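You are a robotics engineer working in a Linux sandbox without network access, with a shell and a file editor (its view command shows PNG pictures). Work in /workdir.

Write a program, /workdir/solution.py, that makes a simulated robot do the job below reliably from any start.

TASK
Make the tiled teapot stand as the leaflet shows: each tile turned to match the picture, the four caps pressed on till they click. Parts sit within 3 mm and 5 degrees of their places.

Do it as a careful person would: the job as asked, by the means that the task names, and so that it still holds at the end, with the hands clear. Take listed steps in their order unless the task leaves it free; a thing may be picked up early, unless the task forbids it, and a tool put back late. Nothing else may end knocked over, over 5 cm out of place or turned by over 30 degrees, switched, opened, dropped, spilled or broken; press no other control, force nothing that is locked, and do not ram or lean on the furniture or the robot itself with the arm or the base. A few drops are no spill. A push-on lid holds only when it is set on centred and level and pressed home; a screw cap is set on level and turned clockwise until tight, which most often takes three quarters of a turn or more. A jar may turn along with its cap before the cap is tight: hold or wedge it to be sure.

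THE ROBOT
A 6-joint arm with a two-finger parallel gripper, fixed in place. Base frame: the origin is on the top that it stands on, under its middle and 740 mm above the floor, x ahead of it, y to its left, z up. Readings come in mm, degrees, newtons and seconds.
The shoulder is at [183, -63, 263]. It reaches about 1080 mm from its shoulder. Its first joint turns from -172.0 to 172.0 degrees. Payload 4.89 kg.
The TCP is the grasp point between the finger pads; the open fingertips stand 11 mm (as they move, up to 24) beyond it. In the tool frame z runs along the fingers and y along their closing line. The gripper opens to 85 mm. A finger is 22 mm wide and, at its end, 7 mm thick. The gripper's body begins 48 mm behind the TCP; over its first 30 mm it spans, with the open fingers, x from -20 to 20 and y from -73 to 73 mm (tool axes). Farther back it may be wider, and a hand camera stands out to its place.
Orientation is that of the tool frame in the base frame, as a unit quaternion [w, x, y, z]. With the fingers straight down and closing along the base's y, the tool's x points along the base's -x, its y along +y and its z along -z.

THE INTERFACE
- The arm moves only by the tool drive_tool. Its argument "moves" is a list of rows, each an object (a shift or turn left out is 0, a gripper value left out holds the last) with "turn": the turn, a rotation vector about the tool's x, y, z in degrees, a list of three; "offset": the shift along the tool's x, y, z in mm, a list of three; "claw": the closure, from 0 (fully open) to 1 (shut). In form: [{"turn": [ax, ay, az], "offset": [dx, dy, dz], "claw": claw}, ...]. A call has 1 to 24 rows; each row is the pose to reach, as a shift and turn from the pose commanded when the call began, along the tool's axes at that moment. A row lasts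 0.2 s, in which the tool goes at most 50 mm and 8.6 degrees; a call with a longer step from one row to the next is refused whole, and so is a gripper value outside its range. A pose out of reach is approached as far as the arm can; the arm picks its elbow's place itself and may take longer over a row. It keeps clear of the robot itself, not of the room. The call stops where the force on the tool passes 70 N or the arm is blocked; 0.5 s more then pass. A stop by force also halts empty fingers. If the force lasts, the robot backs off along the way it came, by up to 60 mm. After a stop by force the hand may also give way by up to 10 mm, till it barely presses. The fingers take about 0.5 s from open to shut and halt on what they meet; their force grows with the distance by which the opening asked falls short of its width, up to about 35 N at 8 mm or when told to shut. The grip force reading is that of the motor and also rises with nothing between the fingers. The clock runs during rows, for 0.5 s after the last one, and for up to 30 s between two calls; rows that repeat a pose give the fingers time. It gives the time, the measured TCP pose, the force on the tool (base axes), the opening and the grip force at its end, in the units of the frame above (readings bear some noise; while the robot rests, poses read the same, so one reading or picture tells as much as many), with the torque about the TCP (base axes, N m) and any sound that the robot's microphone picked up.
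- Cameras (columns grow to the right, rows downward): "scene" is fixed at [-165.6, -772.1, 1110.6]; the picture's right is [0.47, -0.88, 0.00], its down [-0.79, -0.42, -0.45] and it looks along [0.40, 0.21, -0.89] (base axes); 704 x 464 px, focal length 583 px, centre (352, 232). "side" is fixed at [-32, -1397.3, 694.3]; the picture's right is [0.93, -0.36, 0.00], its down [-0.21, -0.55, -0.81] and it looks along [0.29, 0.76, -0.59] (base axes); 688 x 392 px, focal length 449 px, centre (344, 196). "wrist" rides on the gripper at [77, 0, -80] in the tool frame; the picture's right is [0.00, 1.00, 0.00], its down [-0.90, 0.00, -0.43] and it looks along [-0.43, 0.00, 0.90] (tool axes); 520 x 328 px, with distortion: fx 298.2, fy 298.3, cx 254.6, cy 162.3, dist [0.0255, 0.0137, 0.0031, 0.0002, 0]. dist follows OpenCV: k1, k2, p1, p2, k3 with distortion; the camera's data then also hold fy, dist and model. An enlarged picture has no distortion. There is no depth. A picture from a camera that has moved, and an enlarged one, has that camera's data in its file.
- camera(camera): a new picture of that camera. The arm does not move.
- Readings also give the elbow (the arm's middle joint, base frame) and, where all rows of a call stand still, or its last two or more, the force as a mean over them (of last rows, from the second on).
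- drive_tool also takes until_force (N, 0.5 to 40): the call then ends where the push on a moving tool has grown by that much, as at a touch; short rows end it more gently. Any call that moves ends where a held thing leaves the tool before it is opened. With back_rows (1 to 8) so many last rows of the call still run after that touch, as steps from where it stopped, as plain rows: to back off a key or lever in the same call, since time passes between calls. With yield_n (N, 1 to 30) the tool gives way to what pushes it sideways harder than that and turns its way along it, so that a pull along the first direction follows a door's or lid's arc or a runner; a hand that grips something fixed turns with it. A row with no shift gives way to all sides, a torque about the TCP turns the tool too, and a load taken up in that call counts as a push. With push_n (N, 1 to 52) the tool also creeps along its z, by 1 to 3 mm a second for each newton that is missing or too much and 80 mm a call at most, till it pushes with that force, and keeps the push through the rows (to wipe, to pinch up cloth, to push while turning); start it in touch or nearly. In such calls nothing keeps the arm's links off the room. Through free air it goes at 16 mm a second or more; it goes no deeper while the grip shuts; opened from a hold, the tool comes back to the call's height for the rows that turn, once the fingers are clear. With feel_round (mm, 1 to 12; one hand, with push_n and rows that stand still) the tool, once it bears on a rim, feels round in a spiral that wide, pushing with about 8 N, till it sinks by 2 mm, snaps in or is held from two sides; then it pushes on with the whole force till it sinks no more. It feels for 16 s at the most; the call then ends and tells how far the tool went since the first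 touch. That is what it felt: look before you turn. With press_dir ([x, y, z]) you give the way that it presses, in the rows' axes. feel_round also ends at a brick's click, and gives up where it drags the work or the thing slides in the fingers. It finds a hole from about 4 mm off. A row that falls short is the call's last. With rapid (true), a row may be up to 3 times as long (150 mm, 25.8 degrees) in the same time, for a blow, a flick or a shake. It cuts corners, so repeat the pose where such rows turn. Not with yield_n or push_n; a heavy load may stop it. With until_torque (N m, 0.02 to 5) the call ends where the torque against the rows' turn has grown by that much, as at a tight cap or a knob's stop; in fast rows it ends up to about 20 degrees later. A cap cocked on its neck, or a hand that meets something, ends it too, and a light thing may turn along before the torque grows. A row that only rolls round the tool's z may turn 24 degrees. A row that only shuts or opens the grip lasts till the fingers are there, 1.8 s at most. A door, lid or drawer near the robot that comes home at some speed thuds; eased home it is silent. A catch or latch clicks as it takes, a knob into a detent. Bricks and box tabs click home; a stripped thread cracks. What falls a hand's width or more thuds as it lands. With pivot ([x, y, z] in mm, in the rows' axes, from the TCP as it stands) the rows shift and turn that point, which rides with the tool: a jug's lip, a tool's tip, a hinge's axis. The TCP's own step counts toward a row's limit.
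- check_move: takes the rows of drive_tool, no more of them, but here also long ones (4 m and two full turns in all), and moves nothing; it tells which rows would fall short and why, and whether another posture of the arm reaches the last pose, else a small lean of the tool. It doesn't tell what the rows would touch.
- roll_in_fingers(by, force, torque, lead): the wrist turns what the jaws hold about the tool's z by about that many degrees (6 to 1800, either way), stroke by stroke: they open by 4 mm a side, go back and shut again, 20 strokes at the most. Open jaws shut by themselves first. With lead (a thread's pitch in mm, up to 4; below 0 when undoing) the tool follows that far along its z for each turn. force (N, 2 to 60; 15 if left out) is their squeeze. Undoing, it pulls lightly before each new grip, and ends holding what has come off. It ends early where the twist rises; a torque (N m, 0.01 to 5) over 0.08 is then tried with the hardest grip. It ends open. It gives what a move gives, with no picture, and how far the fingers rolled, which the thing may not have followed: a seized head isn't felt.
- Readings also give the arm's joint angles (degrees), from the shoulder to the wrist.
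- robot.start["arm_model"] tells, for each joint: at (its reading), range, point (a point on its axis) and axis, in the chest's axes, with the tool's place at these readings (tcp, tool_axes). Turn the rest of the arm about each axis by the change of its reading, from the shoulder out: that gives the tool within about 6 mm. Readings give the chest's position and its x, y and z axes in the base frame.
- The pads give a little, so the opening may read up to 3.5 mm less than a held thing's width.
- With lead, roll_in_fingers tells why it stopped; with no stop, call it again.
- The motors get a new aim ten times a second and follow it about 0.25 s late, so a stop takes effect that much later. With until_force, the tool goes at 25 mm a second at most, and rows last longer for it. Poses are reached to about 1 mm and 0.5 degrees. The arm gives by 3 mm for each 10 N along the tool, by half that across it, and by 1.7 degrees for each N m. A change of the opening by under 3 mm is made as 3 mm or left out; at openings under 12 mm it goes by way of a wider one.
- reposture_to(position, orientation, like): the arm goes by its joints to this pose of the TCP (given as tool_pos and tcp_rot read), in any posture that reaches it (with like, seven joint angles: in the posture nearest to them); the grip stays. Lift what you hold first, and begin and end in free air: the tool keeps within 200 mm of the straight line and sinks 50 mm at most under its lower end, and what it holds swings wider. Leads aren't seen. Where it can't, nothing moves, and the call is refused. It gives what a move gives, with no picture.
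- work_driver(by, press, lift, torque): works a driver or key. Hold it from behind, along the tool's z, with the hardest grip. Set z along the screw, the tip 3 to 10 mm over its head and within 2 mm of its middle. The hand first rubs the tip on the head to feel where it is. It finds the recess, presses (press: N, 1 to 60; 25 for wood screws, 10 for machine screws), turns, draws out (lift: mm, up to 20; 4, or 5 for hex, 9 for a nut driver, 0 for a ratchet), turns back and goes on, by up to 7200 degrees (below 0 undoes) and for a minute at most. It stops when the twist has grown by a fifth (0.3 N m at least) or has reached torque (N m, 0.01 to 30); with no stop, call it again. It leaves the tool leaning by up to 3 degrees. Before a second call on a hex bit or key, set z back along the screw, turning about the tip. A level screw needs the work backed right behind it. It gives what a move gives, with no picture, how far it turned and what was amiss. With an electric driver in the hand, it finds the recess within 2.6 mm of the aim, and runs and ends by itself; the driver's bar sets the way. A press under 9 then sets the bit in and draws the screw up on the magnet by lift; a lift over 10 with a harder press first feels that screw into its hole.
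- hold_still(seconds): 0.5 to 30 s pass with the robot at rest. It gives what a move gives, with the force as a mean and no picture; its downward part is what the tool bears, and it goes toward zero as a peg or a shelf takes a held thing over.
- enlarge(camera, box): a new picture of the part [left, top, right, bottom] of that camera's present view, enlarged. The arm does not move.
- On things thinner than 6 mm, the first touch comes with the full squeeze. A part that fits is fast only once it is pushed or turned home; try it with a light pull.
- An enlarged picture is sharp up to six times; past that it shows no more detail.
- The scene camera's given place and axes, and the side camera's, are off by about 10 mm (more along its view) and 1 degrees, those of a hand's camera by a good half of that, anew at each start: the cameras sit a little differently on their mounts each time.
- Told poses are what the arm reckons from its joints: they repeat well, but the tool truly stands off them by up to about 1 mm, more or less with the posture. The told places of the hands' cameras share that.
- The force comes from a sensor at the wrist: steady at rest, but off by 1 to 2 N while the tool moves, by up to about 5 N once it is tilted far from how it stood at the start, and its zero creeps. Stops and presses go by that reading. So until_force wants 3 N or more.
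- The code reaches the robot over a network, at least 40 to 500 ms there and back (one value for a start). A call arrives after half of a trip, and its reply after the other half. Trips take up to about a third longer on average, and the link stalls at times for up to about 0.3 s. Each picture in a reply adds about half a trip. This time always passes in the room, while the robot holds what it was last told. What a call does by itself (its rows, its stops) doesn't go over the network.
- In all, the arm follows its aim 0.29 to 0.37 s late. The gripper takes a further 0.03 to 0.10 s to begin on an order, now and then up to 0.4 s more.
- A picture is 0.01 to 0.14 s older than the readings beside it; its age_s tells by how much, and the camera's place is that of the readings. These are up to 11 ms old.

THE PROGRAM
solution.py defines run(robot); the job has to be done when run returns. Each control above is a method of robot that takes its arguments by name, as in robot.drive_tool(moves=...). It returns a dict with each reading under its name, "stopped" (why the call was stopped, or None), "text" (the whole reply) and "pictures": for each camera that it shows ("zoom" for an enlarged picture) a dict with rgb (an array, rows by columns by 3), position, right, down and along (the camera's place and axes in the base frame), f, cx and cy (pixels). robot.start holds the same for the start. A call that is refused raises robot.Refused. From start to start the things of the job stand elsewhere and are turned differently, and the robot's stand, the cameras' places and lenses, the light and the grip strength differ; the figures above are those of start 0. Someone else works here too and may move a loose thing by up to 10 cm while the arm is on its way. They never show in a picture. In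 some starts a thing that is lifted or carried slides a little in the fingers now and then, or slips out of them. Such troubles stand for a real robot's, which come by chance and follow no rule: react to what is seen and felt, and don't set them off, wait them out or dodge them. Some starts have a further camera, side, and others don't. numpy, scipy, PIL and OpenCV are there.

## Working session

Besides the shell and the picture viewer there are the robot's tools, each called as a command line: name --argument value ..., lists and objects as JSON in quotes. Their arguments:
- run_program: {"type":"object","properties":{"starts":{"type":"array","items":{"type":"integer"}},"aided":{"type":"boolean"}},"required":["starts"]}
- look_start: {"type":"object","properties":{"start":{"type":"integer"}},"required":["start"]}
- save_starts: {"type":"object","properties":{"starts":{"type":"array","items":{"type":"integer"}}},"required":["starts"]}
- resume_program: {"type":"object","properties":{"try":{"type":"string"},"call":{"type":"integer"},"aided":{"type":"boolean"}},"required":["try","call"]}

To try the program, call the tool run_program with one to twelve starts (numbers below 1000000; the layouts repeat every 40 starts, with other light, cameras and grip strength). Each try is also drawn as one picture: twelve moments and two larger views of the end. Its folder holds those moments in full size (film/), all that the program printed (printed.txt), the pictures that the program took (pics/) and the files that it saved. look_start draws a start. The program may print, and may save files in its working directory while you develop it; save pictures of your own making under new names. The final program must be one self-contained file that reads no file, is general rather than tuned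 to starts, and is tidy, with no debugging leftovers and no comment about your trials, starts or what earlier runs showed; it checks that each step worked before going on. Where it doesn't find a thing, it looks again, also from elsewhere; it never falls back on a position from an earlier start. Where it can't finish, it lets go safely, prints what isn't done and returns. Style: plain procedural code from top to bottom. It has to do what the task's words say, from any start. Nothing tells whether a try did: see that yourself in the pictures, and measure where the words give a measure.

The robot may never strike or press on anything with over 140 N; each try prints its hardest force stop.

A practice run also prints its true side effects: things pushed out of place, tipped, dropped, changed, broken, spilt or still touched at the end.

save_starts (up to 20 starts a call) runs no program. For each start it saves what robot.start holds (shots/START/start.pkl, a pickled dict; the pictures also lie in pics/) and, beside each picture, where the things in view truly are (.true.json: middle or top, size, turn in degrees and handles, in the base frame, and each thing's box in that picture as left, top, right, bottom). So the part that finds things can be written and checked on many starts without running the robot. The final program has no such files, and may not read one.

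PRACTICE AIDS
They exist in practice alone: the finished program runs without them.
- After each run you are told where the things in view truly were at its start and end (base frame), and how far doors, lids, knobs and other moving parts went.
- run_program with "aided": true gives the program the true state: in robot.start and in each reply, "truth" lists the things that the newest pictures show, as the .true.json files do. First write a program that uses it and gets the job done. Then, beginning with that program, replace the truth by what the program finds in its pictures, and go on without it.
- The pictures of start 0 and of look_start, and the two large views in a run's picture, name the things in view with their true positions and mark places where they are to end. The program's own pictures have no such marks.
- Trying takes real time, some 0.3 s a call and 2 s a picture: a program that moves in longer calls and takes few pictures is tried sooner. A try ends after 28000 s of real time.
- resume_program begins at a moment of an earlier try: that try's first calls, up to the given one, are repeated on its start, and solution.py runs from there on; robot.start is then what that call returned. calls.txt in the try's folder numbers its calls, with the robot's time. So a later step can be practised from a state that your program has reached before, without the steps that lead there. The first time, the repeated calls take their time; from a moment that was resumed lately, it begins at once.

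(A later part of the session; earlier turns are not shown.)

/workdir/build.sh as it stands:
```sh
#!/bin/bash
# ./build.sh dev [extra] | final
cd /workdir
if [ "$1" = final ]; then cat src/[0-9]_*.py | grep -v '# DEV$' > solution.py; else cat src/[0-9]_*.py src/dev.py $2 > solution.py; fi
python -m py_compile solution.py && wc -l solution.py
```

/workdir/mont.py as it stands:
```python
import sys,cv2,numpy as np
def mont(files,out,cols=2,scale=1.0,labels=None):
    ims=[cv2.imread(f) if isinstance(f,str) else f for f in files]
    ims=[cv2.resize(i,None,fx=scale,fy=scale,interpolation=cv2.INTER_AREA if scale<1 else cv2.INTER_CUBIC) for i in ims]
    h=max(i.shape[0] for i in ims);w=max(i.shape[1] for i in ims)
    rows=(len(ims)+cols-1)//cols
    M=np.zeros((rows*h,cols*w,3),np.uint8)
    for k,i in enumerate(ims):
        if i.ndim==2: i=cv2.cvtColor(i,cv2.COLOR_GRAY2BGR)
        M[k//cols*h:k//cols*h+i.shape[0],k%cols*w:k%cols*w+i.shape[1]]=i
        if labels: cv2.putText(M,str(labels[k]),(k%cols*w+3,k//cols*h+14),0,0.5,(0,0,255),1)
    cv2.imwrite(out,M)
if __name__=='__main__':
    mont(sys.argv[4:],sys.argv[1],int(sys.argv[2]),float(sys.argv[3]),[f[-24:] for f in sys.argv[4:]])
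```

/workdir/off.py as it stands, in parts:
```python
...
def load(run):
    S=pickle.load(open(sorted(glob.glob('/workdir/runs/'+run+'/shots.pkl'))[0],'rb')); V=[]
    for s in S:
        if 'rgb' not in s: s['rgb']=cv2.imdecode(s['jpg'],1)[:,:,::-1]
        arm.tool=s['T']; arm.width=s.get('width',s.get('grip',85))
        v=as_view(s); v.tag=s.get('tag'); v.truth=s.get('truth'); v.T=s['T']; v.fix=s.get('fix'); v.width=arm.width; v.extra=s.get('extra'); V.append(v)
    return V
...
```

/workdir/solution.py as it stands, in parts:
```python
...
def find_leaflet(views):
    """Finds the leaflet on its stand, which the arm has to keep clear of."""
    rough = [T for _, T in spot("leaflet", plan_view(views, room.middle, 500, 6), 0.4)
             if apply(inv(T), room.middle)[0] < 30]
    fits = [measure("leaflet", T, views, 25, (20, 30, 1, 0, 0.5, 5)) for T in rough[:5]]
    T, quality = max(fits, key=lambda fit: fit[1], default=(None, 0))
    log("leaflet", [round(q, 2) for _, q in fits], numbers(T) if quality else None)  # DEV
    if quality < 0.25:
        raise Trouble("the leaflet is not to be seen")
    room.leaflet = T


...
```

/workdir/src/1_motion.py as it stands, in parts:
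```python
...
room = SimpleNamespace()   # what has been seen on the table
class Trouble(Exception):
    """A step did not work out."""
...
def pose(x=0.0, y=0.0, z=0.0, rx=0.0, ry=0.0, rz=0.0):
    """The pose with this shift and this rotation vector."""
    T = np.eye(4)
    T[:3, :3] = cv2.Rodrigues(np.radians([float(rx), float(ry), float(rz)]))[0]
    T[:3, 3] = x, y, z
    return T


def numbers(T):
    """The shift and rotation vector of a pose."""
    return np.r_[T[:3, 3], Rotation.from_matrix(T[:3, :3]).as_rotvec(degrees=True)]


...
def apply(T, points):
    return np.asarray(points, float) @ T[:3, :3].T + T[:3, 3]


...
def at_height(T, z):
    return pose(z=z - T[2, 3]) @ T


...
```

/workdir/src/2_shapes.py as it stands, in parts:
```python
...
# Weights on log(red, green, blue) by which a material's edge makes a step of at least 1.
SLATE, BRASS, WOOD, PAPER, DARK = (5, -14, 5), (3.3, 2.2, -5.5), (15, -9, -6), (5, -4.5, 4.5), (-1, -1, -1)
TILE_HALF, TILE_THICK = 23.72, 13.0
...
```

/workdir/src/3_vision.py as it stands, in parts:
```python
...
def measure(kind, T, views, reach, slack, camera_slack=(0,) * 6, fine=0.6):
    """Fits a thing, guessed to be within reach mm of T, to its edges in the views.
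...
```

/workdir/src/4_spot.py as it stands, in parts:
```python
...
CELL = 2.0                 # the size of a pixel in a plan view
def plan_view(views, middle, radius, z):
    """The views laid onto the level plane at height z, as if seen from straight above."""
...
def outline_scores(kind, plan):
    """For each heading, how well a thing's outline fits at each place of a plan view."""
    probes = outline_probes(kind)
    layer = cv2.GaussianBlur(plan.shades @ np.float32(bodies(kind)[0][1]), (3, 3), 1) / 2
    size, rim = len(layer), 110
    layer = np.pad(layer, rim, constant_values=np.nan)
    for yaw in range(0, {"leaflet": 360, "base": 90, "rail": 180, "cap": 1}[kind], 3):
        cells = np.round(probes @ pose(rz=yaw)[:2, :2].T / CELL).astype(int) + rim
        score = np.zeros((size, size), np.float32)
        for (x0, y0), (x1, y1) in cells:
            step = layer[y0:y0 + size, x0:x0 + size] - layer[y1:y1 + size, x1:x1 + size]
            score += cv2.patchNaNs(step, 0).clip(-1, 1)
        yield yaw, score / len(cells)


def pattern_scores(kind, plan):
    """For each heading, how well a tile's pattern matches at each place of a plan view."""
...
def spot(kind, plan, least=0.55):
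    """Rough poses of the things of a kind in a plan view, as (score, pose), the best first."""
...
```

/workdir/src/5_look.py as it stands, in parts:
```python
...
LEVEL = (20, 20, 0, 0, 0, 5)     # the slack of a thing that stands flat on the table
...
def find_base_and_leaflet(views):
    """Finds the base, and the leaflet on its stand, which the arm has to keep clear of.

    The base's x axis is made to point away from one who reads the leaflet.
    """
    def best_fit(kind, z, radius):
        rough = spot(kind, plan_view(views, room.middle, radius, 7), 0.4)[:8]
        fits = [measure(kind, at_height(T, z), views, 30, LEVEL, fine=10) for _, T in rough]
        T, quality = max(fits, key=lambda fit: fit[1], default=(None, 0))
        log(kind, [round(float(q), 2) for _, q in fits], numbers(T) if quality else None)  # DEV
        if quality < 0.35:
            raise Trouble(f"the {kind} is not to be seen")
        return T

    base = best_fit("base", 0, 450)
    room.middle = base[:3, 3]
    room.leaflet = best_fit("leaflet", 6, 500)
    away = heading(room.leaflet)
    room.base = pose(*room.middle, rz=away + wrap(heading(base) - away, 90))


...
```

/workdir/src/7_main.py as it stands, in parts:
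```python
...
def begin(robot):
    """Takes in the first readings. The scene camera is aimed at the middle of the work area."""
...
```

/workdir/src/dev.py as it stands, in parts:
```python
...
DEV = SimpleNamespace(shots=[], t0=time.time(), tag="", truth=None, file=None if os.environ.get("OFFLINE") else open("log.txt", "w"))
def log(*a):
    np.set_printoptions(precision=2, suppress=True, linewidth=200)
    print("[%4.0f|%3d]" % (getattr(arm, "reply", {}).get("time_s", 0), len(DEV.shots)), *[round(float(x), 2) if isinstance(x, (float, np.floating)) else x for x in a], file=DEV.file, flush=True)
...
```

```bash
cd /workdir && cat src/6_handle.py src/7_main.py src/dev.py off.py tmp/t10.py
```

```text
# ---------------------------------------------------------------- picking up and setting down

def lying_frame(kind, T):
    """The frame of a loose part that has the most upright of its axes for z."""
    if kind == "cap":
        T = pose(*T[:3, 3], rz=bearing(T[:2, 2])) @ pose(ry=tilt(T))
        turns = [pose(ry=angle) for angle in (0, -90, 180)]
    else:
        turns = [pose(rx=angle) for angle in (0, 90, 180, 270)]
    frame = min((T @ turn for turn in turns), key=tilt)
    return pose(*T[:3, 3], rz=heading(frame)) if tilt(frame) < (8 if kind == "cap" else 2) else frame


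def grasp_pose(kind, T, frame, pitch):
    """The tool pose that grips a part at T across the y axis of a frame on it, and the width."""
    half = np.abs((inv(frame) @ T)[:3, :3]).round() @ half_size(kind)
    if kind == "cap":
        half = np.where(np.abs((inv(frame) @ T)[:3, 2]) > 0.7, CAP_HALF, half_size(kind)[0])
    # A rail that is not a lower one is held by its top alone.
    below = 6 - half[2] if kind == "rail" and tilt(T) > 45 else half[2] - 2
    slope = np.radians(abs(pitch))
    aside = 11 * np.cos(slope)
    if kind == "cap" and pitch:
        aside = min(aside, (below * np.cos(slope) - 1) / np.sin(slope))
    low_corner = np.array([-11 * np.sign(pitch), 0, tip_reach(2 * half[1])])
    grasp = frame @ pose(-aside * np.sign(pitch), 0, -below, rx=180) @ pose(ry=pitch) @ pose(*-low_corner)
    too_low = max(0, 1.5 - fingertips(grasp, 2 * half[1])[:, 2].min())
    return pose(*frame[:3, 2] * too_low / frame[2, 2]) @ grasp, 2 * half[1]


def fingertips(T, width):
    """The outer corners of the fingertips, opened a little from this width."""
    return apply(T, box_corners((-11, -width / 2 - 10, tip_reach(width)), (11, width / 2 + 10, tip_reach(width))))


def edge_map(kind, T, view):
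    """Where a view shows edges of things other than the part at T."""
    scale = project(view, T[:3, 3])[1]
    shades = cv2.GaussianBlur(np.log(view.rgb + 15), (0, 0), 0.6 * scale)
    steepness = length(np.dstack(np.gradient(shades, axis=(0, 1)))) * scale
    bare = SimpleNamespace(**{**vars(view), "clear": view.clear.copy()})
    for corner in box_corners((-1.5, -1.5, 0), (1.5, 1.5, 0)):
        hide(bare, shell(kind, T) + corner)
    return np.float32(steepness > 0.13) * bare.clear


def clutter(frame, width, views, edge_maps):
    """The share of the ground under the open fingers that is crossed by edges of other things."""
    across = width / 2 + np.arange(1, 14)
    ground = apply(frame, np.dstack(np.meshgrid(np.arange(-13, 14), np.r_[across, -across], 0)))
    return np.mean([sample(edges, project(view, ground)[0]) for view, edges in zip(views, edge_maps)])


def seats(place, grip, width):
    """The poses in the base's frame in which a part that is held like this can be put in."""
    found = []
    for turn in range(0, 360, place.symmetry):
        seat = place.pose @ pose(rz=turn)
        T = pose(*place.entry) @ seat @ inv(grip)
        if tilt(T) > 135 and (place.closing is None or abs(T[place.closing, 1]) > 0.9):
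            found.append((abs(wrap(yaw_and_lean(room.base @ T)[0] - present_yaw())), turn, seat, room.base @ T))
    for _, _, seat, T in sorted(found):
        if hand_height(T) > 3 and all(can_be_at(T @ pose(rz=turn), width + 10) for turn in (-3, 3)):
            yield seat


def grasp_plans(place, T, views):
    """Ways to grip a part, the best first: the tool pose, the width, and how the tool has
    to stand to set the part down. The last item tells if it can go straight to its place."""
    kind, frame = place.kind, lying_frame(place.kind, T)
    edge_maps = [edge_map(kind, T, view) for view in views]
    turn_over = upset(T, place) > 50
    on_side = abs(tilt(T) - 90) < 45
    plans = []
    for turn in range(0, 360, 180 if kind == "rail" or on_side else 15 if kind == "cap" else 90):
        turned = frame @ pose(rz=turn)
        cost = 200 * clutter(turned, grasp_pose(kind, T, turned, 0)[1], views, edge_maps)
        cost += 150 * sum(apart(T, other) < 10 and abs(turned[:3, 1] @ other[:3, 1]) > 0.9 for other in room.blocked)
        cost += abs(wrap(heading(turned) - present_yaw())) / 40
        for pitch in (0, 10, -10, 20, -20, 30, -30, 40, 50):
            grasp, width = grasp_pose(kind, T, turned, pitch)
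            tight = max(0, 15 - hand_room(grasp, width + 9))
            plans.append((cost + tight + abs(pitch) + 100, grasp, width, pose(ry=pitch), False))
            if not turn_over:
                plans.append((cost + tight + abs(pitch), grasp, width, pose(ry=pitch), True))
            elif pitch == (50 if kind == "cap" else 0):
                for stance in [pose(ry=-33)] if kind == "cap" else [pose(rx=50), pose(rx=-50)]:
                    if upset(pose(rx=180) @ stance @ inv(grasp) @ T, place) < upset(T, place) - 30:
                        plans.append((cost + tight, grasp, width, stance, False))
    for cost, grasp, width, stance, direct in sorted(plans, key=lambda plan: plan[0]):
        if hand_height(grasp) > 2 and can_be_at(grasp, width + 9):
            if not direct or next(seats(place, inv(grasp) @ T, width), None) is not None:
                log("plan cost", cost, "yaw", yaw_and_lean(grasp)[0], "lean", 180 - tilt(grasp), "stance", numbers(stance)[3:], direct, "room", hand_room(grasp, width + 9))  # DEV
                yield grasp, width, stance, direct


def hold(width):
    """Drives the fingers to this opening and waits for them."""
    move([arm.aim], width)


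def measure_held():
    """Measures how the part sits in the fingers now; it may have slid, or be gone."""
    DEV.tag = "held"  # DEV
    held = arm.held
    if arm.width < held.width - 5:
        raise Trouble(f"the {held.kind} has slipped out of the fingers")
    slack = {"rail": (4, 1, 1.5, 0.3, 0.7, 1), "cap": (3, 3, 2, 2, 2, 0)}.get(held.kind, (4, 4, 4, 6, 6, 6))
    expected = arm.tool @ held.grip
    view = take_view(shell(held.kind, expected), 10)
    for reach in (2.5, 6, 12):
        T, quality = measure(held.kind, expected, [view], reach, np.multiply(slack, reach / 2.5))
        log("held", numbers(inv(arm.tool) @ T @ inv(expected) @ arm.tool)[3:], (inv(arm.tool) @ T)[:3, 3] - held.grip[:3, 3], "at", (inv(arm.tool) @ T)[:3, 3], "q", quality, "w", arm.width); dev_mark(held.kind, T)  # DEV
        if quality > 0.65:
            held.grip = inv(arm.tool) @ T
            return
    raise Trouble(f"the {held.kind} does not sit well in the fingers")


def pick_up(place, T, views):
    """Picks up the part at T. Returns whether it is held so that it can go to its place."""
    kind, up = place.kind, lying_frame(place.kind, T)[:3, 2]
    for grasp, width, stance, direct in grasp_plans(place, T, views):
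        if travel(pose(*45 * up) @ grasp, width + 9, [grasp]):
            break
    else:
        raise Trouble(f"the {kind} is out of the hand's reach")

    DEV.tag = "pregrasp"  # DEV
    now, quality = measure(kind, T, [take_view(shell(kind, T), 10)], 3, (2, 2, 0.5, 0.3, 0.3, 1))
    log("pregrasp", numbers(inv(T) @ now), quality); dev_mark(kind, now)  # DEV
    if quality < 0.5 or apart(now, T) > 2.5:
        raise Trouble(f"the {kind} is no longer where it was seen")
    grasp = pose(*(now - T)[:2, 3]) @ grasp
    move(line(arm.aim, pose(*18 * up) @ grasp, step=15))
    if feel_towards(grasp, step=3) > 2 or arm.reply["stopped"]:
        room.blocked.append(grasp)
        move(line(arm.aim, pose(*30 * up) @ grasp, step=15))
        raise Trouble(f"the fingers met something on their way round the {kind}")

    hold(max(0, width - 14))
    log("gripped", arm.width, "of", width, "force", arm.force, numbers(inv(grasp) @ arm.tool))  # DEV
    if not -4.5 < arm.width - width < 2:
        hold(width + 9)
        raise Trouble(f"the fingers missed the {kind}")
    grip = inv(arm.tool) @ now
    arm.held = SimpleNamespace(kind=kind, width=width, stance=stance, grip=pose(y=-grip[1, 3]) @ grip)
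    room.hints = [hint for hint in room.hints if not covers(kind, T, hint.pose[:3, 3], 8)]
    move(line(arm.aim, pose(*40 * up) @ arm.aim, step=14))
    measure_held()
    return direct


def release(way=UP):
    """Opens the fingers just enough and draws them away."""
    held, arm.held = arm.held, None
    hold(held.width + 6)
    move(line(arm.aim, pose(*30 * way) @ arm.aim, step=10))


def set_down():
    """Sets the held part down on the bare table, to be picked up anew."""
    held = arm.held
    middle = free_spot(60 if held.kind in TILES else 125)
    for yaw in yaws_near(present_yaw()):
        T = downward(middle, yaw) @ held.stance
        T = pose(*middle - (T @ held.grip)[:3, 3]) @ T
        T = pose(z=-np.r_[shell(held.kind, T @ held.grip), fingertips(T, held.width)][:, 2].min()) @ T
        if hand_height(T) > -20 and hand_room(T, held.width) > 20 and travel(pose(z=15) @ T, None, [T]):
            break
    else:
        raise Trouble("the free place on the table is out of reach")
    feel_towards(pose(z=-6) @ T, 4)
    log("set down", arm.tool[2, 3] - T[2, 3], numbers(arm.tool @ held.grip)[:3], tilt(arm.tool @ held.grip))  # DEV
    add_hint(held.kind, at_height(arm.tool @ held.grip, 8), 1.5)
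    release(-T[:3, 2])


def fetch(place):
    """Gets a part for a place into the hand, by way of the bare table if it lies badly."""
    for _ in range(6):
        if pick_up(place, *find_part(place)):
            return
        set_down()
    raise Trouble(f"no {place.kind} could be turned the right way up")


# ---------------------------------------------------------------- putting parts in

def check_base():
    """Looks whether the base still stands where it did, and finds it anew if not."""
    views = base_views(square_yaw())
    T, quality = measure("base", room.base, views, 3, (2, 2, 0, 0, 0, 1)) if views else (room.base, 0)
    log("base check", numbers(inv(room.base) @ T), quality); dev_mark("base", T)  # DEV
    if quality < 0.5:
        views = survey()
        find_base_and_leaflet(views)
        measure_base(8)
    elif length(shell("base", T) - shell("base", room.base)).max() > 1:
        measure_base(4)


def line_up(goal, lift):
    """Holds the part this high over its goal, approaching anew till the arm lands well."""
    grip = arm.held.grip
    T = pose(z=lift) @ goal @ inv(grip)
    ends = np.outer((-1, 1), half_size(arm.held.kind) * (1, 1, 0))
    for attempt in range(10):
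        move([pose(2, 2, 3) @ T @ pose(rz=1.2 + 0.1 * attempt), T, T, T])
        off = (apply(arm.tool @ grip, ends) - apply(goal, ends))[:, :2]
        if length(off).max() < 0.35 + 0.03 * attempt:
            break
        T = pose(*-0.4 * off.mean(0)) @ T
    log("lined up", attempt, off.ravel())  # DEV


def slot_middle(place):
    """How far the middle of the gap that a tile goes into lies off its place, along y."""
    sides = [other.seen[1, 3] + np.sign(place.pose[1, 3] - other.pose[1, 3]) * half_size(other.kind)[1]
             for other in room.places if other.seen is not None
             and 1 < abs(other.pose[1, 3] - place.pose[1, 3]) < 50
             and abs(other.pose[0, 3] - place.pose[0, 3]) < half_size(other.kind)[0]]
    return np.mean(sides) - place.pose[1, 3] if place.kind in TILES and len(sides) == 2 else 0.0


def put_in(place):
    """Lowers the held part into its place and lets go of it there."""
    check_base()
    for attempt, (dx, dy) in enumerate([(0, 0), (0, 0), (0, 0.8), (0, -0.8), (0.9, 0), (-0.9, 0)]):
        if attempt == 2:
            measure_base(3)
        for seat in seats(place, arm.held.grip, arm.held.width):
            home = room.base @ pose(dx, dy + slot_middle(place)) @ seat
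            goal = pose(*room.base[:3, :3] @ place.entry) @ home
            T = goal @ inv(arm.held.grip)
            if travel(pose(z=place.lift + 12) @ T, None, [T]):
                break
        else:
            raise Trouble(f"the arm cannot bring the {place.kind} to its place like this")
        measure_held()
        line_up(goal, place.lift)
        feel_towards(pose(z=-place.lift - (0 if place.entry[2] else 2.5)) @ arm.aim, 6)
        high = (arm.tool @ arm.held.grip - goal)[2, 3]
        log("lowered: high", high, "off", numbers(inv(goal) @ arm.tool @ arm.held.grip), "F", arm.force, arm.reply["wrist_torque"])  # DEV
        if high < (6 if place.kind == "cap" else 3.5):
            if place.kind == "border tile" and place.entry[0]:
                move([pose(z=1) @ arm.aim])
                feel_towards(pose(*(home - goal)[:2, 3]) @ arm.aim, 6)
            release()
            return
        move(line(arm.aim, pose(z=place.lift + 5 - high) @ arm.aim, step=8))
    raise Trouble(f"the {place.kind} does not go into its place")


def fingertips_to(point, yaws):
    """Brings the shut fingertips to a point in the base's frame."""
    for yaw in sorted(heading(room.base) + np.array(yaws), key=lambda yaw: abs(wrap(yaw - present_yaw()))):
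        T = downward(apply(room.base, point) + tip_reach(0) * UP, yaw)
        if travel(T, 0, [pose(z=-20) @ T]):
            return
    raise Trouble("the fingertips cannot get to the stand")


def tip_height():
    return arm.tool[2, 3] - tip_reach(0)


def measure_placed(place):
    """Looks at the part in a place. Returns its pose in the base's frame, or None."""
    DEV.tag = "placed"  # DEV
    home, yaw = room.base @ place.pose, present_yaw()
    guesses = [room.base @ pose(share * place.entry[0]) @ place.pose for share in (0, 1, 0.5)[:3 if place.entry[0] else 1]]
    if place.kind in ("rail", "cap"):
        yaw = bearing((home - room.base)[:2, 3])
    for turn in (0, 50, -50):
        if look_at(home[:3, 3], 190, yaws_near(yaw + turn)):
            view = take_view(shell(place.kind, home), 18)
            slack = (5, 5, 1, 1, 1, 0 if place.kind == "cap" else 4)
            T, quality = max((measure(place.kind, T, [view], 4, slack) for T in guesses), key=lambda fit: fit[1])
            log("placed", place.kind, (inv(room.base) @ T - place.pose)[:3, 3], numbers(inv(home) @ T)[3:], "q", quality); dev_mark(place.kind, T)  # DEV
            if quality > 0.6:
                return inv(room.base) @ T
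    return None


def push_tile_in(place, seen):
    """Pushes a tile along the lower rails, from its outer side, up to its place."""
    out = np.sign(place.pose[0, 3]) * (TILE_HALF + SHUT_HALF)
    fingertips_to((seen[0, 3] + 1.2 * out, seen[1, 3], 38), (90, 270))
    if feel_towards(pose(z=-19) @ arm.aim, step=4) > 2:
        raise Trouble("the fingertips met something beside the tile")
    way = (place.pose[0, 3] - seen[0, 3] - 0.2 * out) * room.base[:3, 0]
    short = feel_towards(pose(*way) @ arm.aim, 8, 3)
    log("pushed, short", short, arm.force, (inv(room.base) @ arm.tool)[:3, 3])  # DEV
    move([pose(*-4 * unit(way)) @ arm.aim, pose(*-4 * unit(way) + 25 * UP) @ arm.aim])


def press_rail(place):
    """Presses a rail down at both ends, till it is felt to lie on what is under it."""
    for end in (-60, 60):
        fingertips_to(apply(place.pose, (end, 0, 0)) + 18 * UP, heading(place.pose) + np.array([0, 180]))
        feel_towards(pose(z=-18) @ arm.aim, 12)
        log("rail top", tip_height())  # DEV
        move([pose(z=20) @ arm.aim])


def press_cap(place):
    """Presses a cap down on its pin till it clicks."""
    fingertips_to(place.pose[:3, 3] + 22 * UP, range(0, 360, 45))
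    feel_towards(pose(z=-22) @ arm.aim, 4)
    log("cap top", tip_height(), arm.force)  # DEV
    for force in (20, 35, 52):
        drive([arm.aim] * 8, push_n=force)
        log("pressed", force, tip_height(), arm.force)  # DEV
        arm.aim = arm.tool
        if "click" in arm.reply["text"]:
            break
    move([pose(z=15) @ arm.aim, pose(z=40) @ arm.aim])
    log("after", numbers(inv(arm.aim) @ arm.tool))  # DEV


def settle(place):
    """Brings the part that is in a place fully home, and makes sure that it is."""
    if place.kind == "cap":
        press_cap(place)
    for _ in range(4):
        seen = measure_placed(place)
        if seen is None:
            break
        off = numbers(inv(place.pose) @ seen)
        if place.kind in TILES and np.abs(shell(place.kind, seen)[:, 0]).max() > 72.6:
            push_tile_in(place, seen)
        elif place.kind == "rail" and shell("rail", seen)[:, 2].max() > 29.5:
            press_rail(place)
        elif length(off[:3]) < 2.4 and length(off[3:]) < 4:
            place.seen = seen
            return
        else:
            break
    add_hint(place.kind, room.base @ place.pose, 3)
    raise Trouble(f"the {place.kind} does not sit in its place")


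# ---------------------------------------------------------------- the job

def leaflet_places():
    """The parts' places in the base's frame, in the leaflet's order.

    A part is let go of at its place plus entry, after coming straight down by lift.
    closing is the axis along which there is room for the fingers.
    """
    def place(kind, T, symmetry, lift, closing=None, entry=(0, 0, 0)):
        return SimpleNamespace(kind=kind, pose=T, symmetry=symmetry, lift=lift, closing=closing,
                               entry=np.array(entry, float), seen=None)

    rail_z, tile_z, cap_z = BASE_TOP + 7, BASE_TOP + TILE_THICK / 2, BASE_TOP + 14 + CAP_HALF
    places = [place("rail", pose(0, y, rail_z), 180, 27) for y in (-PIN_AT, PIN_AT)]
    places.append(place("flower tile", pose(z=tile_z), 90, 18))
    for turn, out in ((90, 0), (270, 0), (0, 1), (180, -1)):
        places.append(place("border tile", pose(rz=turn) @ pose(TILE_PITCH, 0, tile_z), 360, 18,
                            abs(out), (3 * out, 0, 0)))
    for turn, out in ((0, 1), (90, -1), (180, -1), (270, 1)):
        places.append(place("corner tile", pose(rz=turn) @ pose(TILE_PITCH, TILE_PITCH, tile_z), 360, 18,
                            0, (15 * out, 0, 0)))
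    places += [place("rail", pose(x, 0, rail_z, rz=90) @ pose(rx=180), 180, 14, entry=(0, 0, 6.5))
               for x in (-PIN_AT, PIN_AT)]
    return places + [place("cap", pose(rz=turn) @ pose(PIN_AT, PIN_AT, cap_z), 15, 13) for turn in range(0, 360, 90)]


def begin(robot):
    """Takes in the first readings. The scene camera is aimed at the middle of the work area."""
    start = robot.start
    arm.robot, arm.chest, arm.held = robot, start["chest position"], None
    arm.model = {name: np.array(value, float) for name, value in start["arm_model"].items()}
    note(start)
    arm.aim, arm.camera_fix = arm.tool, np.eye(4)
    arm.lens = as_view(start["pictures"]["wrist"])
    arm.camera_mount = inv(arm.tool) @ arm.lens.told
    eye, along = (np.array(start["pictures"]["scene"][key]) for key in ("position", "along"))
    room.middle = eye - along * eye[2] / along[2]
    room.leaflet, room.surveys, room.hints, room.blocked = None, 0, [], []
    room.places = leaflet_places()


def let_go():
    """Ends a step that went wrong with an empty hand."""
    if arm.held and arm.width < arm.held.width - 5:
        add_hint(arm.held.kind, at_height(arm.tool @ arm.held.grip, 10), 3)
        arm.held = None
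    if arm.held:
        set_down()


def fill(place):
    """Gets a part into a place, with several tries."""
    for _ in range(6):
        try:
            log("=====", place.kind, place.pose[:2, 3])  # DEV
            let_go()
            fetch(place)
            put_in(place)
            settle(place)
            return
        except Trouble as trouble:
            print(f"Trying again: {trouble}.")
            log("TROUBLE", trouble)  # DEV
    raise Trouble(f"a {place.kind} could not be put in")


def run(robot):
    begin(robot)
    try:
        views = survey()
        find_base_and_leaflet(views)
        calibrate()
        gather_hints(views)
        for place in room.places:
            fill(place)
    except Trouble as trouble:
        print(f"Not done: {trouble}.")
    finally:  # DEV
        dev_save()  # DEV
import pickle, time, os
DEV = SimpleNamespace(shots=[], t0=time.time(), tag="", truth=None, file=None if os.environ.get("OFFLINE") else open("log.txt", "w"))
def log(*a):
    np.set_printoptions(precision=2, suppress=True, linewidth=200)
    print("[%4.0f|%3d]" % (getattr(arm, "reply", {}).get("time_s", 0), len(DEV.shots)), *[round(float(x), 2) if isinstance(x, (float, np.floating)) else x for x in a], file=DEV.file, flush=True)
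def dev_note(reply):
    known = ("time_s", "tool_pos", "tcp_rot", "ft_force", "wrist_torque", "grip_width", "grasp_force", "joint angles", "elbow", "joints allow", "chest ")
    extra = [l for l in reply["text"].split("\n") if not l.startswith(known) and "as much as was asked" not in l and "mean" not in l]
    if extra: log("   !!", " | ".join(extra)[:300])
def dev_shot(reply):
    p = dict(reply["pictures"]["zoom"]); p.pop("rgb"); p["jpg"] = cv2.imencode(".jpg", reply["pictures"]["zoom"]["rgb"][:, :, ::-1], [cv2.IMWRITE_JPEG_QUALITY, 95, cv2.IMWRITE_JPEG_SAMPLING_FACTOR, cv2.IMWRITE_JPEG_SAMPLING_FACTOR_444])[1]
    p.update(T=arm.tool, aim=arm.aim, width=arm.width, tag=DEV.tag, truth=reply.get("truth"), fix=getattr(arm, "camera_fix", None), gains=getattr(room, "gains", None)); DEV.shots.append(p)
def dev_save():
    pickle.dump(DEV.shots, open("shots.pkl", "wb"))
def dev_truth(kind, T):
    tr = [t for t in (DEV.shots[-1].get("truth") or []) if kind in t["name"]] if DEV.shots else []
    if not tr: return ""
    t = min(tr, key=lambda t: length(t["centre"] - T[:3, 3]))
    return "| truth off %s yaw %s tilt %s" % (np.round(T[:3, 3] - t["centre"], 1), t.get("yaw"), t.get("tilt"))
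def dev_mark(kind, T):
    if DEV.shots: DEV.shots[-1]["extra"] = (kind, T)
"""offline helpers"""
import os,glob,pickle,sys,time
os.environ["OFFLINE"]="1"
for f in sorted(glob.glob('/workdir/src/[0-9]_*.py'))+['/workdir/src/dev.py']: exec(compile(open(f).read(),f,'exec'),globals())
from mont import mont
np.set_printoptions(precision=2,suppress=True,linewidth=200)
arm.camera_fix=np.eye(4); room.leaflet=None
def load(run):
    S=pickle.load(open(sorted(glob.glob('/workdir/runs/'+run+'/shots.pkl'))[0],'rb')); V=[]
    for s in S:
        if 'rgb' not in s: s['rgb']=cv2.imdecode(s['jpg'],1)[:,:,::-1]
        arm.tool=s['T']; arm.width=s.get('width',s.get('grip',85))
        v=as_view(s); v.tag=s.get('tag'); v.truth=s.get('truth'); v.T=s['T']; v.fix=s.get('fix'); v.width=arm.width; v.extra=s.get('extra'); V.append(v)
    return V
def bgr(v,shade=True):
    im=v.rgb[:,:,::-1].astype(np.uint8).copy()
    if shade:
        c,_=cv2.findContours(v.clear,cv2.RETR_LIST,cv2.CHAIN_APPROX_SIMPLE); cv2.drawContours(im,c,-1,(255,255,0),1)
    return im
def draw(im,kind,T,v,col=(255,0,255),found=False):
    e=visible_edges(kind,T,v)
    for p in project(v,apply(T,e[:,:3]))[0]:
        if 0<=p[0]<im.shape[1]-1 and 0<=p[1]<im.shape[0]-1: im[int(round(p[1])),int(round(p[0]))]=col
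    if found:
        E=find_edges(kind,T,v,0.6); m=edge_misses([E],T,np.zeros(12))
        for p,n,r in zip(E.pixels,E.outward,m): cv2.line(im,tuple(p.round().astype(int)),tuple((p-n*np.clip(r,-.6,.6)*40).round().astype(int)),(0,0,255) if abs(r)>.3 else (0,255,0),1)
    return im
def truepose(t):
    k=t['name']; k={'frame rail':'rail','corner cap':'cap','slate base':'base'}.get(k,k)
    y=t.get('yaw',0)-{'border tile':90,'corner tile':180}.get(k,0); c=list(t['centre'])
    if k=='base': c[2]=0
    return k,pose(*c,rz=y)@pose(rx=180 if t['tilt']>150 else 0)
from off import *
for run in sorted(glob.glob('runs/00[78]_*')):
    run=run[5:]; s=int(run.split('start')[1])%40
    begin(SimpleNamespace(start=pickle.load(open(f'shots/{s}/start.pkl','rb'))))
    V=load(run); S=[v for v in V if v.tag=='survey']; print(run)
    try: find_base_and_leaflet(S); print('   base in leaflet frame',numbers(inv(room.leaflet)@room.base))
    except Trouble as t: print(t)
```

```bash
cd /workdir && time python tmp/t10.py; cat shotmont.py; cat mont.py; ls runs; ls runs/008_start9
```

```text
007_start0
[   0|  0] base [0.6] [ 338.7  -589.28    0.      0.      0.     82.38]
[   0|  0] leaflet [0.14, 0.09, 0.17, 0.45, 0.28, 0.12, 0.13, 0.16] [ 494.41 -585.75    6.      0.      0.      1.18]
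   base in leaflet frame [-155.75   -0.32   -6.      0.      0.     -8.8 ]
007_start8
[   0|  0] base [0.67, 0.25] [ 275.71 -553.08    0.      0.      0.     -1.06]
[   0|  0] leaflet [0.08, 0.13, 0.09, 0.45, 0.1, 0.11, 0.29, 0.23] [ 115.31 -548.21    6.     -0.     -0.   -179.25]
   base in leaflet frame [-160.33    6.96   -6.      0.      0.     -1.8 ]
008_start1
[   0|  0] base [0.61] [ 355.51 -571.67    0.      0.      0.     75.26]
[   0|  0] leaflet [0.28, 0.47, 0.05, 0.05, 0.16, 0.11, 0.05, 0.16] [ 521.6  -514.82    6.      0.      0.      1.33]
   base in leaflet frame [-167.37  -52.98   -6.      0.      0.    -16.07]
008_start11
[   0|  0] base [0.35] [402.9   57.96   0.     0.     0.    43.6 ]
the base is not to be seen
008_start15
[   0|  0] base [0.54] [ 520.31 -264.55    0.      0.      0.     33.32]
[   0|  0] leaflet [0.09, 0.45, 0.31, 0.23, 0.09, 0.11, 0.07, 0.15] [597.15 -52.89   6.     0.     0.    44.28]
   base in leaflet frame [-202.78  -97.89   -6.      0.      0.    -10.96]
008_start17
[   0|  0] base [0.38, 0.13] [333.45  71.53   0.     0.     0.    39.93]
[   0|  0] leaflet [0.16, 0.49, 0.11, 0.06, 0.24, 0.17, 0.06, 0.1] [483.05 225.33   6.     0.     0.    49.45]
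   base in leaflet frame [-214.12   13.67   -6.      0.      0.     -9.52]
008_start19
[   0|  0] base [0.83] [ 342.65 -575.8     0.      0.      0.     77.01]
[   0|  0] leaflet [0.55, 0.16, 0.21, 0.08, 0.32, 0.07, 0.0, 0.11] [ 506.49 -622.22    6.      0.      0.      0.53]
   base in leaflet frame [-163.41   47.92   -6.      0.      0.    -13.52]
008_start46
[   0|  0] base [0.65] [ 294.45 -569.44    0.      0.      0.     -0.01]
[   0|  0] leaflet [0.07, 0.56, 0.13, 0.13, 0.07, 0.09, 0.11, 0.06] [ 449.71 -590.89    6.      0.      0.     -2.65]
   base in leaflet frame [-156.09   14.25   -6.      0.      0.      2.64]
008_start5
[   0|  0] base [0.42, 0.13] [423.01  91.55   0.     0.     0.    52.6 ]
[   0|  0] leaflet [0.55, 0.15, 0.14, 0.21, 0.17, 0.24, 0.08, 0.09] [545.05 176.04   6.     0.     0.    47.22]
   base in leaflet frame [-144.9    32.19   -6.      0.      0.      5.38]
008_start9
[   0|  0] base [0.57] [ 296.32 -570.37    0.      0.      0.     10.53]
[   0|  0] leaflet [0.34, 0.17, 0.23, 0.05, 0.04, 0.12, 0.13, 0.04] [ 391.73 -720.62    6.     -0.     -0.    -90.6 ]
the leaflet is not to be seen
import pickle,sys,cv2,glob
from mont import mont
S=pickle.load(open(glob.glob('runs/'+sys.argv[1]+'*/shots.pkl')[0],'rb')); n=len(S); idx=[i for i in eval(sys.argv[2]) if i<n]
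mont([cv2.imdecode(S[i]['jpg'],1) for i in idx],'tmp/a.png',int(sys.argv[3]),float(sys.argv[4]),list(idx))
import sys,cv2,numpy as np
def mont(files,out,cols=2,scale=1.0,labels=None):
    ims=[cv2.imread(f) if isinstance(f,str) else f for f in files]
    ims=[cv2.resize(i,None,fx=scale,fy=scale,interpolation=cv2.INTER_AREA if scale<1 else cv2.INTER_CUBIC) for i in ims]
    h=max(i.shape[0] for i in ims);w=max(i.shape[1] for i in ims)
    rows=(len(ims)+cols-1)//cols
    M=np.zeros((rows*h,cols*w,3),np.uint8)
    for k,i in enumerate(ims):
        if i.ndim==2: i=cv2.cvtColor(i,cv2.COLOR_GRAY2BGR)
        M[k//cols*h:k//cols*h+i.shape[0],k%cols*w:k%cols*w+i.shape[1]]=i
        if labels: cv2.putText(M,str(labels[k]),(k%cols*w+3,k//cols*h+14),0,0.5,(0,0,255),1)
    cv2.imwrite(out,M)
if __name__=='__main__':
    mont(sys.argv[4:],sys.argv[1],int(sys.argv[2]),float(sys.argv[3]),[f[-24:] for f in sys.argv[4:]])
002_start0
003_start0
004_start1
005_start1
006_start16
007_start0
007_start8
008_start1
008_start11
008_start15
008_start17
008_start19
008_start46
008_start5
008_start9
009_start1
calls.txt
film
film.png
log.txt
pics
printed.txt
shots.pkl
solution.py
real	0m27.125s
user	0m26.127s
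sys	0m0.533s
```

View /workdir/start0/pics/000_scene.png

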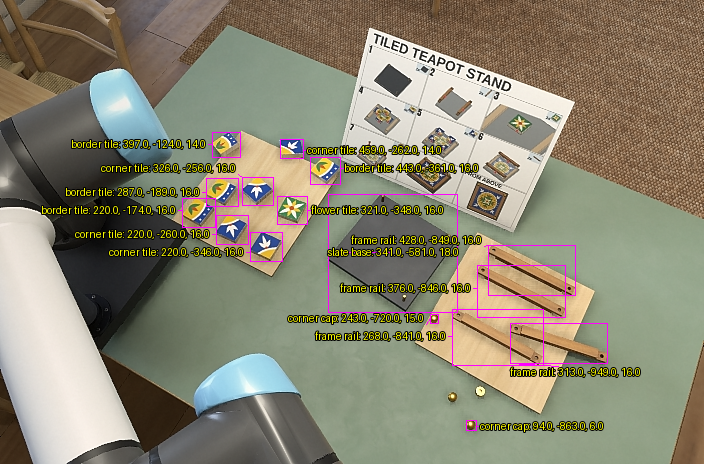

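```bash
cd /workdir && python - <<'E'
import re
p='src/2_shapes.py'; s=open(p).read()
s=s.replace("(5, -4.5, 4.5)","(3.5, -5, 4)"); open(p,'w').write(s)
p='src/4_spot.py'; s=open(p).read()
s=s.replace("""            score += cv2.patchNaNs(step, 0).clip(-1, 1)
""","""            score += cv2.patchNaNs(step, 0).clip(-1, 1)
        if kind == "leaflet":       # it faces the base
            behind, beside = np.moveaxis((plan.places - room.middle)[..., :2] @ pose(rz=yaw)[:2, :2], 2, 0)
            score *= (behind > 90) & (np.abs(beside) < 260)
""")
open(p,'w').write(s)
p='src/5_look.py'; s=open(p).read()
s=s.replace("if quality < 0.35:\n            raise Trouble(f\"the {kind} is not","if quality < 0.25:\n            raise Trouble(f\"the {kind} is not")
s=s.replace("log(kind, [round(float(q), 2) for _, q in fits]","log(kind, [(round(float(r[0]), 2), round(float(q), 2)) for r, (_, q) in zip(rough, fits)]")
open(p,'w').write(s)
E
time python tmp/t10.py
```

```text
007_start0
[   0|  0] base [(0.94, 0.6)] [ 338.7  -589.28    0.      0.      0.     82.38]
[   0|  0] leaflet [(0.54, 0.04), (0.44, 0.14), (0.42, 0.39)] [ 494.49 -587.91    6.      0.      0.      1.62]
   base in leaflet frame [-155.76    3.04   -6.      0.      0.     -9.24]
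007_start8
[   0|  0] base [(0.98, 0.67), (0.42, 0.25)] [ 275.71 -553.08    0.      0.      0.     -1.06]
[   0|  0] leaflet [] None
the leaflet is not to be seen
008_start1
[   0|  0] base [(0.93, 0.61)] [ 355.51 -571.67    0.      0.      0.     75.26]
[   0|  0] leaflet [(0.42, 0.38), (0.41, 0.0)] [ 521.62 -515.96    6.      0.      0.      1.5 ]
   base in leaflet frame [-167.51  -51.35   -6.      0.      0.    -16.24]
008_start11
[   0|  0] base [(0.96, 0.35)] [402.9   57.96   0.     0.     0.    43.6 ]
[   0|  0] leaflet [(0.42, 0.52)] [592.21 134.01   6.     0.     0.    44.71]
   base in leaflet frame [-188.03   79.15   -6.      0.      0.     -1.12]
008_start15
[   0|  0] base [(0.98, 0.54)] [ 520.31 -264.55    0.      0.      0.     33.32]
[   0|  0] leaflet [(0.45, 0.38)] [597.02 -52.71   6.     0.     0.    44.2 ]
   base in leaflet frame [-202.69  -98.38   -6.      0.      0.    -10.89]
008_start17
[   0|  0] base [(0.75, 0.38), (0.52, 0.13)] [333.45  71.53   0.     0.     0.    39.93]
[   0|  0] leaflet [(0.48, 0.44)] [483.3  225.14   6.     0.     0.    49.43]
   base in leaflet frame [-214.14   13.92   -6.      0.      0.     -9.5 ]
008_start19
[   0|  0] base [(0.98, 0.83)] [ 342.65 -575.8     0.      0.      0.     77.01]
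[   0|  0] leaflet [(0.55, 0.51), (0.49, 0.18), (0.42, 0.3)] [ 506.43 -622.9     6.      0.      0.      0.67]
   base in leaflet frame [-163.21   49.     -6.      0.      0.    -13.66]
008_start46
[   0|  0] base [(0.98, 0.65)] [ 294.45 -569.44    0.      0.      0.     -0.01]
[   0|  0] leaflet [(0.58, 0.03), (0.52, 0.06), (0.44, 0.45)] [ 449.58 -590.65    6.      0.      0.     -2.64]
   base in leaflet frame [-155.94   14.04   -6.      0.      0.      2.63]
008_start5
[   0|  0] base [(0.86, 0.42), (0.41, 0.13)] [423.01  91.55   0.     0.     0.    52.6 ]
[   0|  0] leaflet [(0.57, 0.55)] [545.03 176.06   6.     0.     0.    47.21]
   base in leaflet frame [-144.91   32.14   -6.      0.      0.      5.39]
008_start9
[   0|  0] base [(0.97, 0.57)] [ 296.32 -570.37    0.      0.      0.     10.53]
[   0|  0] leaflet [(0.5, 0.23)] [ 396.71 -720.38    6.     -0.     -0.    -93.68]
the leaflet is not to be seen
real	0m20.793s
user	0m20.203s
sys	0m0.451s
```

```bash
cd /workdir && cat > tmp/t11.py <<'E'
from off import *
ims=[]
for run in ['007_start8','008_start9','007_start0']:
    s=int(run.split('start')[1])%40
    begin(SimpleNamespace(start=pickle.load(open(f'shots/{s}/start.pkl','rb'))))
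    V=load(run); S=[v for v in V if v.tag=='survey']
    P=plan_view(S,room.middle,500,7)
    ims.append(P.rgb[::-1,:,::-1].astype(np.uint8))
    L=np.nan_to_num(P.shades@np.float32(PAPER))[::-1]; L=(L-np.median(L[L!=0]))*40+100
    ims.append(L.clip(0,255).astype(np.uint8))
mont(ims[::2]+ims[1::2],'tmp/a.png',3,1.0)
E
python tmp/t11.py
```

```text
(no output)
```

View /workdir/tmp/a.png

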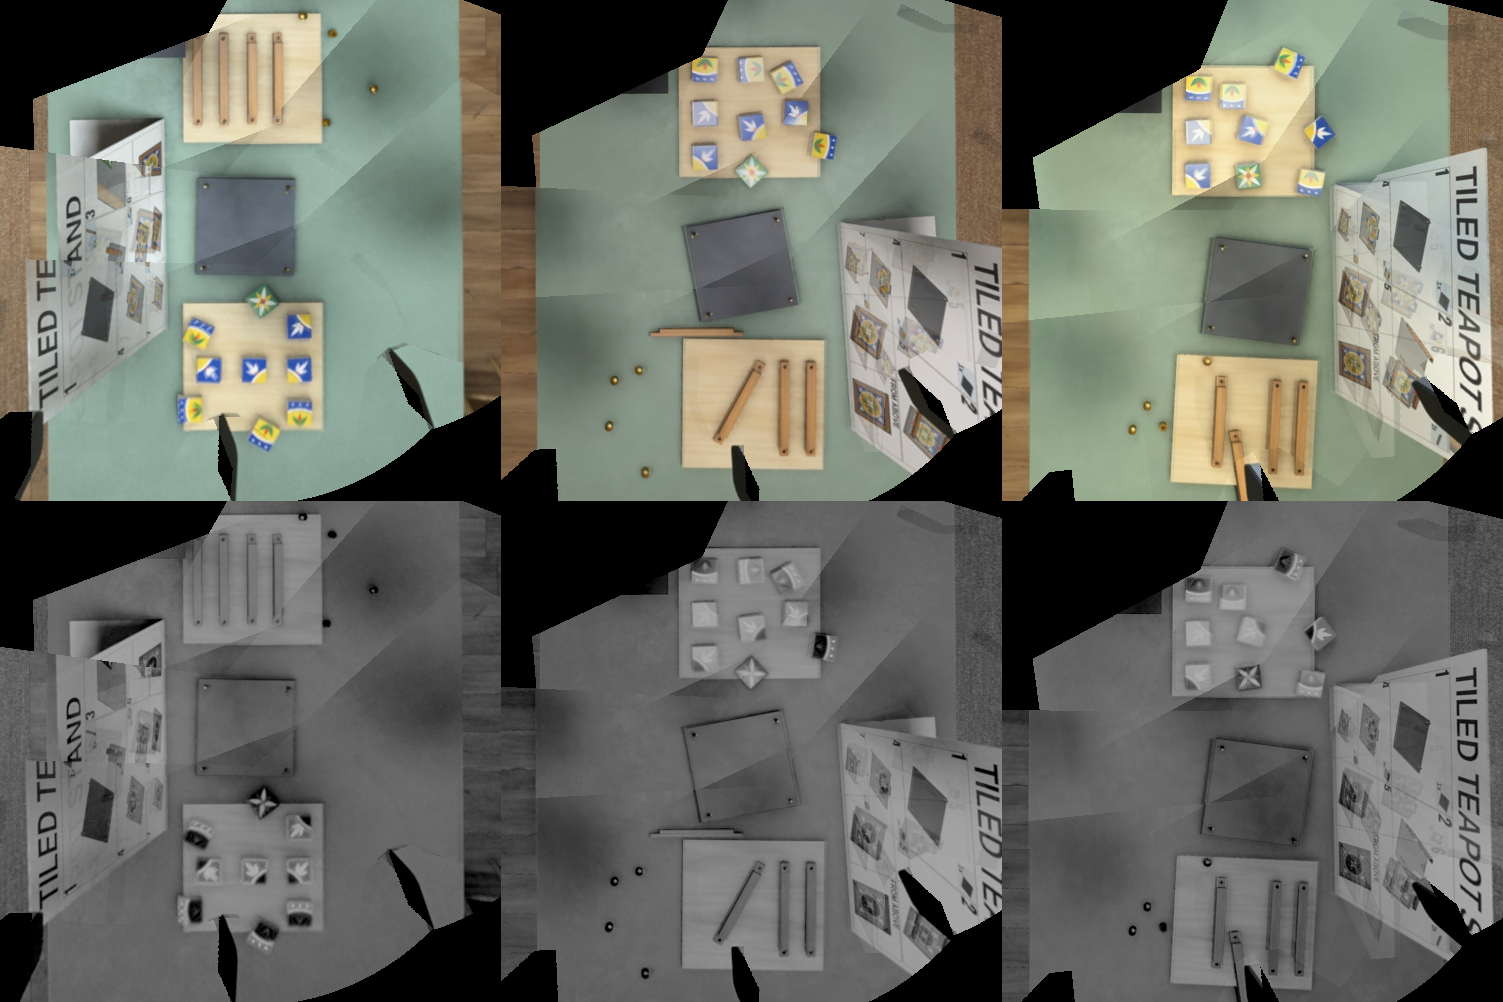

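```bash
cd /workdir && cat > tmp/t12.py <<'E'
from off import *
TR={0:(495,-586,1),8:(115,-549,-179),1:(522,-515,1),11:(592,134,45),15:(597,-53,44),17:(483,225,49),19:(507,-622,0),46:(450,-591,-3),5:(545,176,47),9:(503,-693,4)}
for run in sorted(glob.glob('runs/00[78]_*')):
    run=run[5:]; s0=int(run.split('start')[1]); s=s0%40
    begin(SimpleNamespace(start=pickle.load(open(f'shots/{s}/start.pkl','rb'))))
    V=load(run); S=[v for v in V if v.tag=='survey']
    P=plan_view(S,room.middle,500,7)
    L=pose(*TR[s0][:2],0,rz=TR[s0][2])
    def at(x):
        pts=apply(L,[(x,y,0) for y in np.linspace(-190,190,30)]); c=((pts[:,:2]-P.places[0,0,:2])/CELL).round().astype(int)
        return P.shades[c[:,1],c[:,0]]
    d=at(7)-at(-9)
    print(s0,np.nanmedian(d,0),np.nanmedian(np.exp(at(7))-10,0).round(),np.nanmedian(np.exp(at(-9))-10,0).round(), 'B-G',np.nanpercentile(d[:,2]-d[:,1],[10,50]),'R-G',np.nanpercentile(d[:,0]-d[:,1],[10,50]))
E
python tmp/t12.py
```

```text
0 [0.32 0.22 0.29] [178. 176. 161.] [124. 137. 114.] B-G [-0.15  0.07] R-G [0.07 0.1 ]
8 [0.28 0.16 0.21] [193. 200. 198.] [148. 175. 164.] B-G [-0.02  0.05] R-G [0.11 0.12]
1 [0.29 0.18 0.24] [173. 186. 178.] [127. 154. 138.] B-G [0.05 0.06] R-G [0.1  0.11]
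11 [0.26 0.15 0.21] [173. 175. 162.] [133. 154. 133.] B-G [0.03 0.06] R-G [0.1  0.12]
15 [0.26 0.14 0.21] [169. 172. 168.] [135. 154. 139.] B-G [0.03 0.07] R-G [0.1  0.11]
17 [0.28 0.17 0.25] [130. 129. 121.] [ 96. 108.  95.] B-G [0.05 0.07] R-G [0.09 0.11]
19 [0.37 0.26 0.33] [151. 160. 162.] [ 99. 119. 113.] B-G [0.06 0.07] R-G [0.1  0.11]
46 [0.24 0.13 0.2 ] [187. 193. 192.] [143. 167. 155.] B-G [0.05 0.06] R-G [0.11 0.12]
5 [0.31 0.21 0.29] [179. 183. 178.] [128. 146. 130.] B-G [0.08 0.09] R-G [0.09 0.1 ]
9 [0.25 0.14 0.21] [176. 174. 168.] [130. 144. 131.] B-G [0.02 0.06] R-G [0.1  0.11]
```

```bash
cd /workdir && sed -i 's/(3.5, -5, 4)/(7, -19, 14)/' src/2_shapes.py && time python tmp/t10.py && python tmp/t11.py
```

```text
007_start0
[   0|  0] base [(0.94, 0.6)] [ 338.7  -589.28    0.      0.      0.     82.38]
[   0|  0] leaflet [(0.83, 0.4), (0.49, 0.03), (0.46, 0.16)] [ 495.   -588.51    6.      0.      0.      1.82]
   base in leaflet frame [-156.24    4.21   -6.      0.      0.     -9.44]
007_start8
[   0|  0] base [(0.98, 0.67), (0.42, 0.25)] [ 275.71 -553.08    0.      0.      0.     -1.06]
[   0|  0] leaflet [(0.78, 0.51), (0.41, 0.25)] [ 115.21 -548.38    6.     -0.     -0.   -179.27]
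   base in leaflet frame [-160.43    6.74   -6.      0.      0.     -1.79]
008_start1
[   0|  0] base [(0.93, 0.61)] [ 355.51 -571.67    0.      0.      0.     75.26]
[   0|  0] leaflet [(0.79, 0.42), (0.62, 0.14)] [ 521.76 -515.76    6.      0.      0.      1.42]
   base in leaflet frame [-167.59  -51.76   -6.      0.      0.    -16.17]
008_start11
[   0|  0] base [(0.96, 0.35)] [402.9   57.96   0.     0.     0.    43.6 ]
[   0|  0] leaflet [(0.83, 0.6), (0.42, 0.19)] [592.19 133.86   6.     0.     0.    44.8 ]
   base in leaflet frame [-187.8    79.51   -6.      0.      0.     -1.2 ]
008_start15
[   0|  0] base [(0.98, 0.54)] [ 520.31 -264.55    0.      0.      0.     33.32]
[   0|  0] leaflet [(0.88, 0.44), (0.41, 0.2)] [596.89 -52.5    6.     0.     0.    44.23]
   base in leaflet frame [-202.8   -98.51   -6.      0.      0.    -10.92]
008_start17
[   0|  0] base [(0.75, 0.38), (0.52, 0.13)] [333.45  71.53   0.     0.     0.    39.93]
[   0|  0] leaflet [(0.85, 0.47), (0.47, 0.19), (0.41, 0.22)] [484.09 224.45   6.     0.     0.    49.59]
   base in leaflet frame [-214.09   15.57   -6.      0.      0.     -9.66]
008_start19
[   0|  0] base [(0.98, 0.83)] [ 342.65 -575.8     0.      0.      0.     77.01]
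[   0|  0] leaflet [(0.95, 0.53), (0.46, 0.23), (0.43, 0.12)] [ 506.54 -622.97    6.      0.      0.      0.7 ]
   base in leaflet frame [-163.3    49.17   -6.      0.      0.    -13.7 ]
008_start46
[   0|  0] base [(0.98, 0.65)] [ 294.45 -569.44    0.      0.      0.     -0.01]
[   0|  0] leaflet [(0.86, 0.58), (0.49, 0.03), (0.46, 0.05), (0.43, 0.03), (0.41, 0.26)] [ 449.85 -591.14    6.      0.      0.     -2.6 ]
   base in leaflet frame [-156.23   14.62   -6.      0.      0.      2.6 ]
008_start5
[   0|  0] base [(0.86, 0.42), (0.41, 0.13)] [423.01  91.55   0.     0.     0.    52.6 ]
[   0|  0] leaflet [(0.89, 0.55), (0.46, 0.2), (0.45, 0.25)] [545.04 176.04   6.     0.     0.    47.22]
   base in leaflet frame [-144.89   32.18   -6.      0.      0.      5.39]
008_start9
[   0|  0] base [(0.97, 0.57)] [ 296.32 -570.37    0.      0.      0.     10.53]
[   0|  0] leaflet [(0.77, 0.48), (0.44, 0.26), (0.43, 0.18)] [ 502.85 -693.2     6.      0.      0.      3.84]
   base in leaflet frame [-197.85  136.39   -6.      0.      0.      6.69]
real	0m23.435s
user	0m22.941s
sys	0m0.367s
```

```bash
cd /workdir && python - <<'E'
p='src/5_look.py'; s=open(p).read()
a=s.index("    def best_fit(kind, z, radius):"); b=s.index("    base = best_fit(")
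s=s[:a]+'''    def best_fit(kind, z, radius):
        fits = [(score, *measure(kind, at_height(T, z), views, 30, LEVEL, fine=10))
                for score, T in spot(kind, plan_view(views, room.middle, radius, 7), 0.5)[:4]]
        score, T, quality = max(fits, key=lambda fit: fit[0] + fit[2], default=(0, None, 0))
        log(kind, [(round(float(s), 2), round(float(q), 2)) for s, _, q in fits], numbers(T) if quality else None)  # DEV
        if score + quality < 0.85:
            raise Trouble(f"the {kind} is not to be seen")
        return T

'''+s[b:]
open(p,'w').write(s)
E
python tmp/t10.py | grep -c 'leaflet frame'; ./build.sh dev
```

```text
10
1383 solution.py
```

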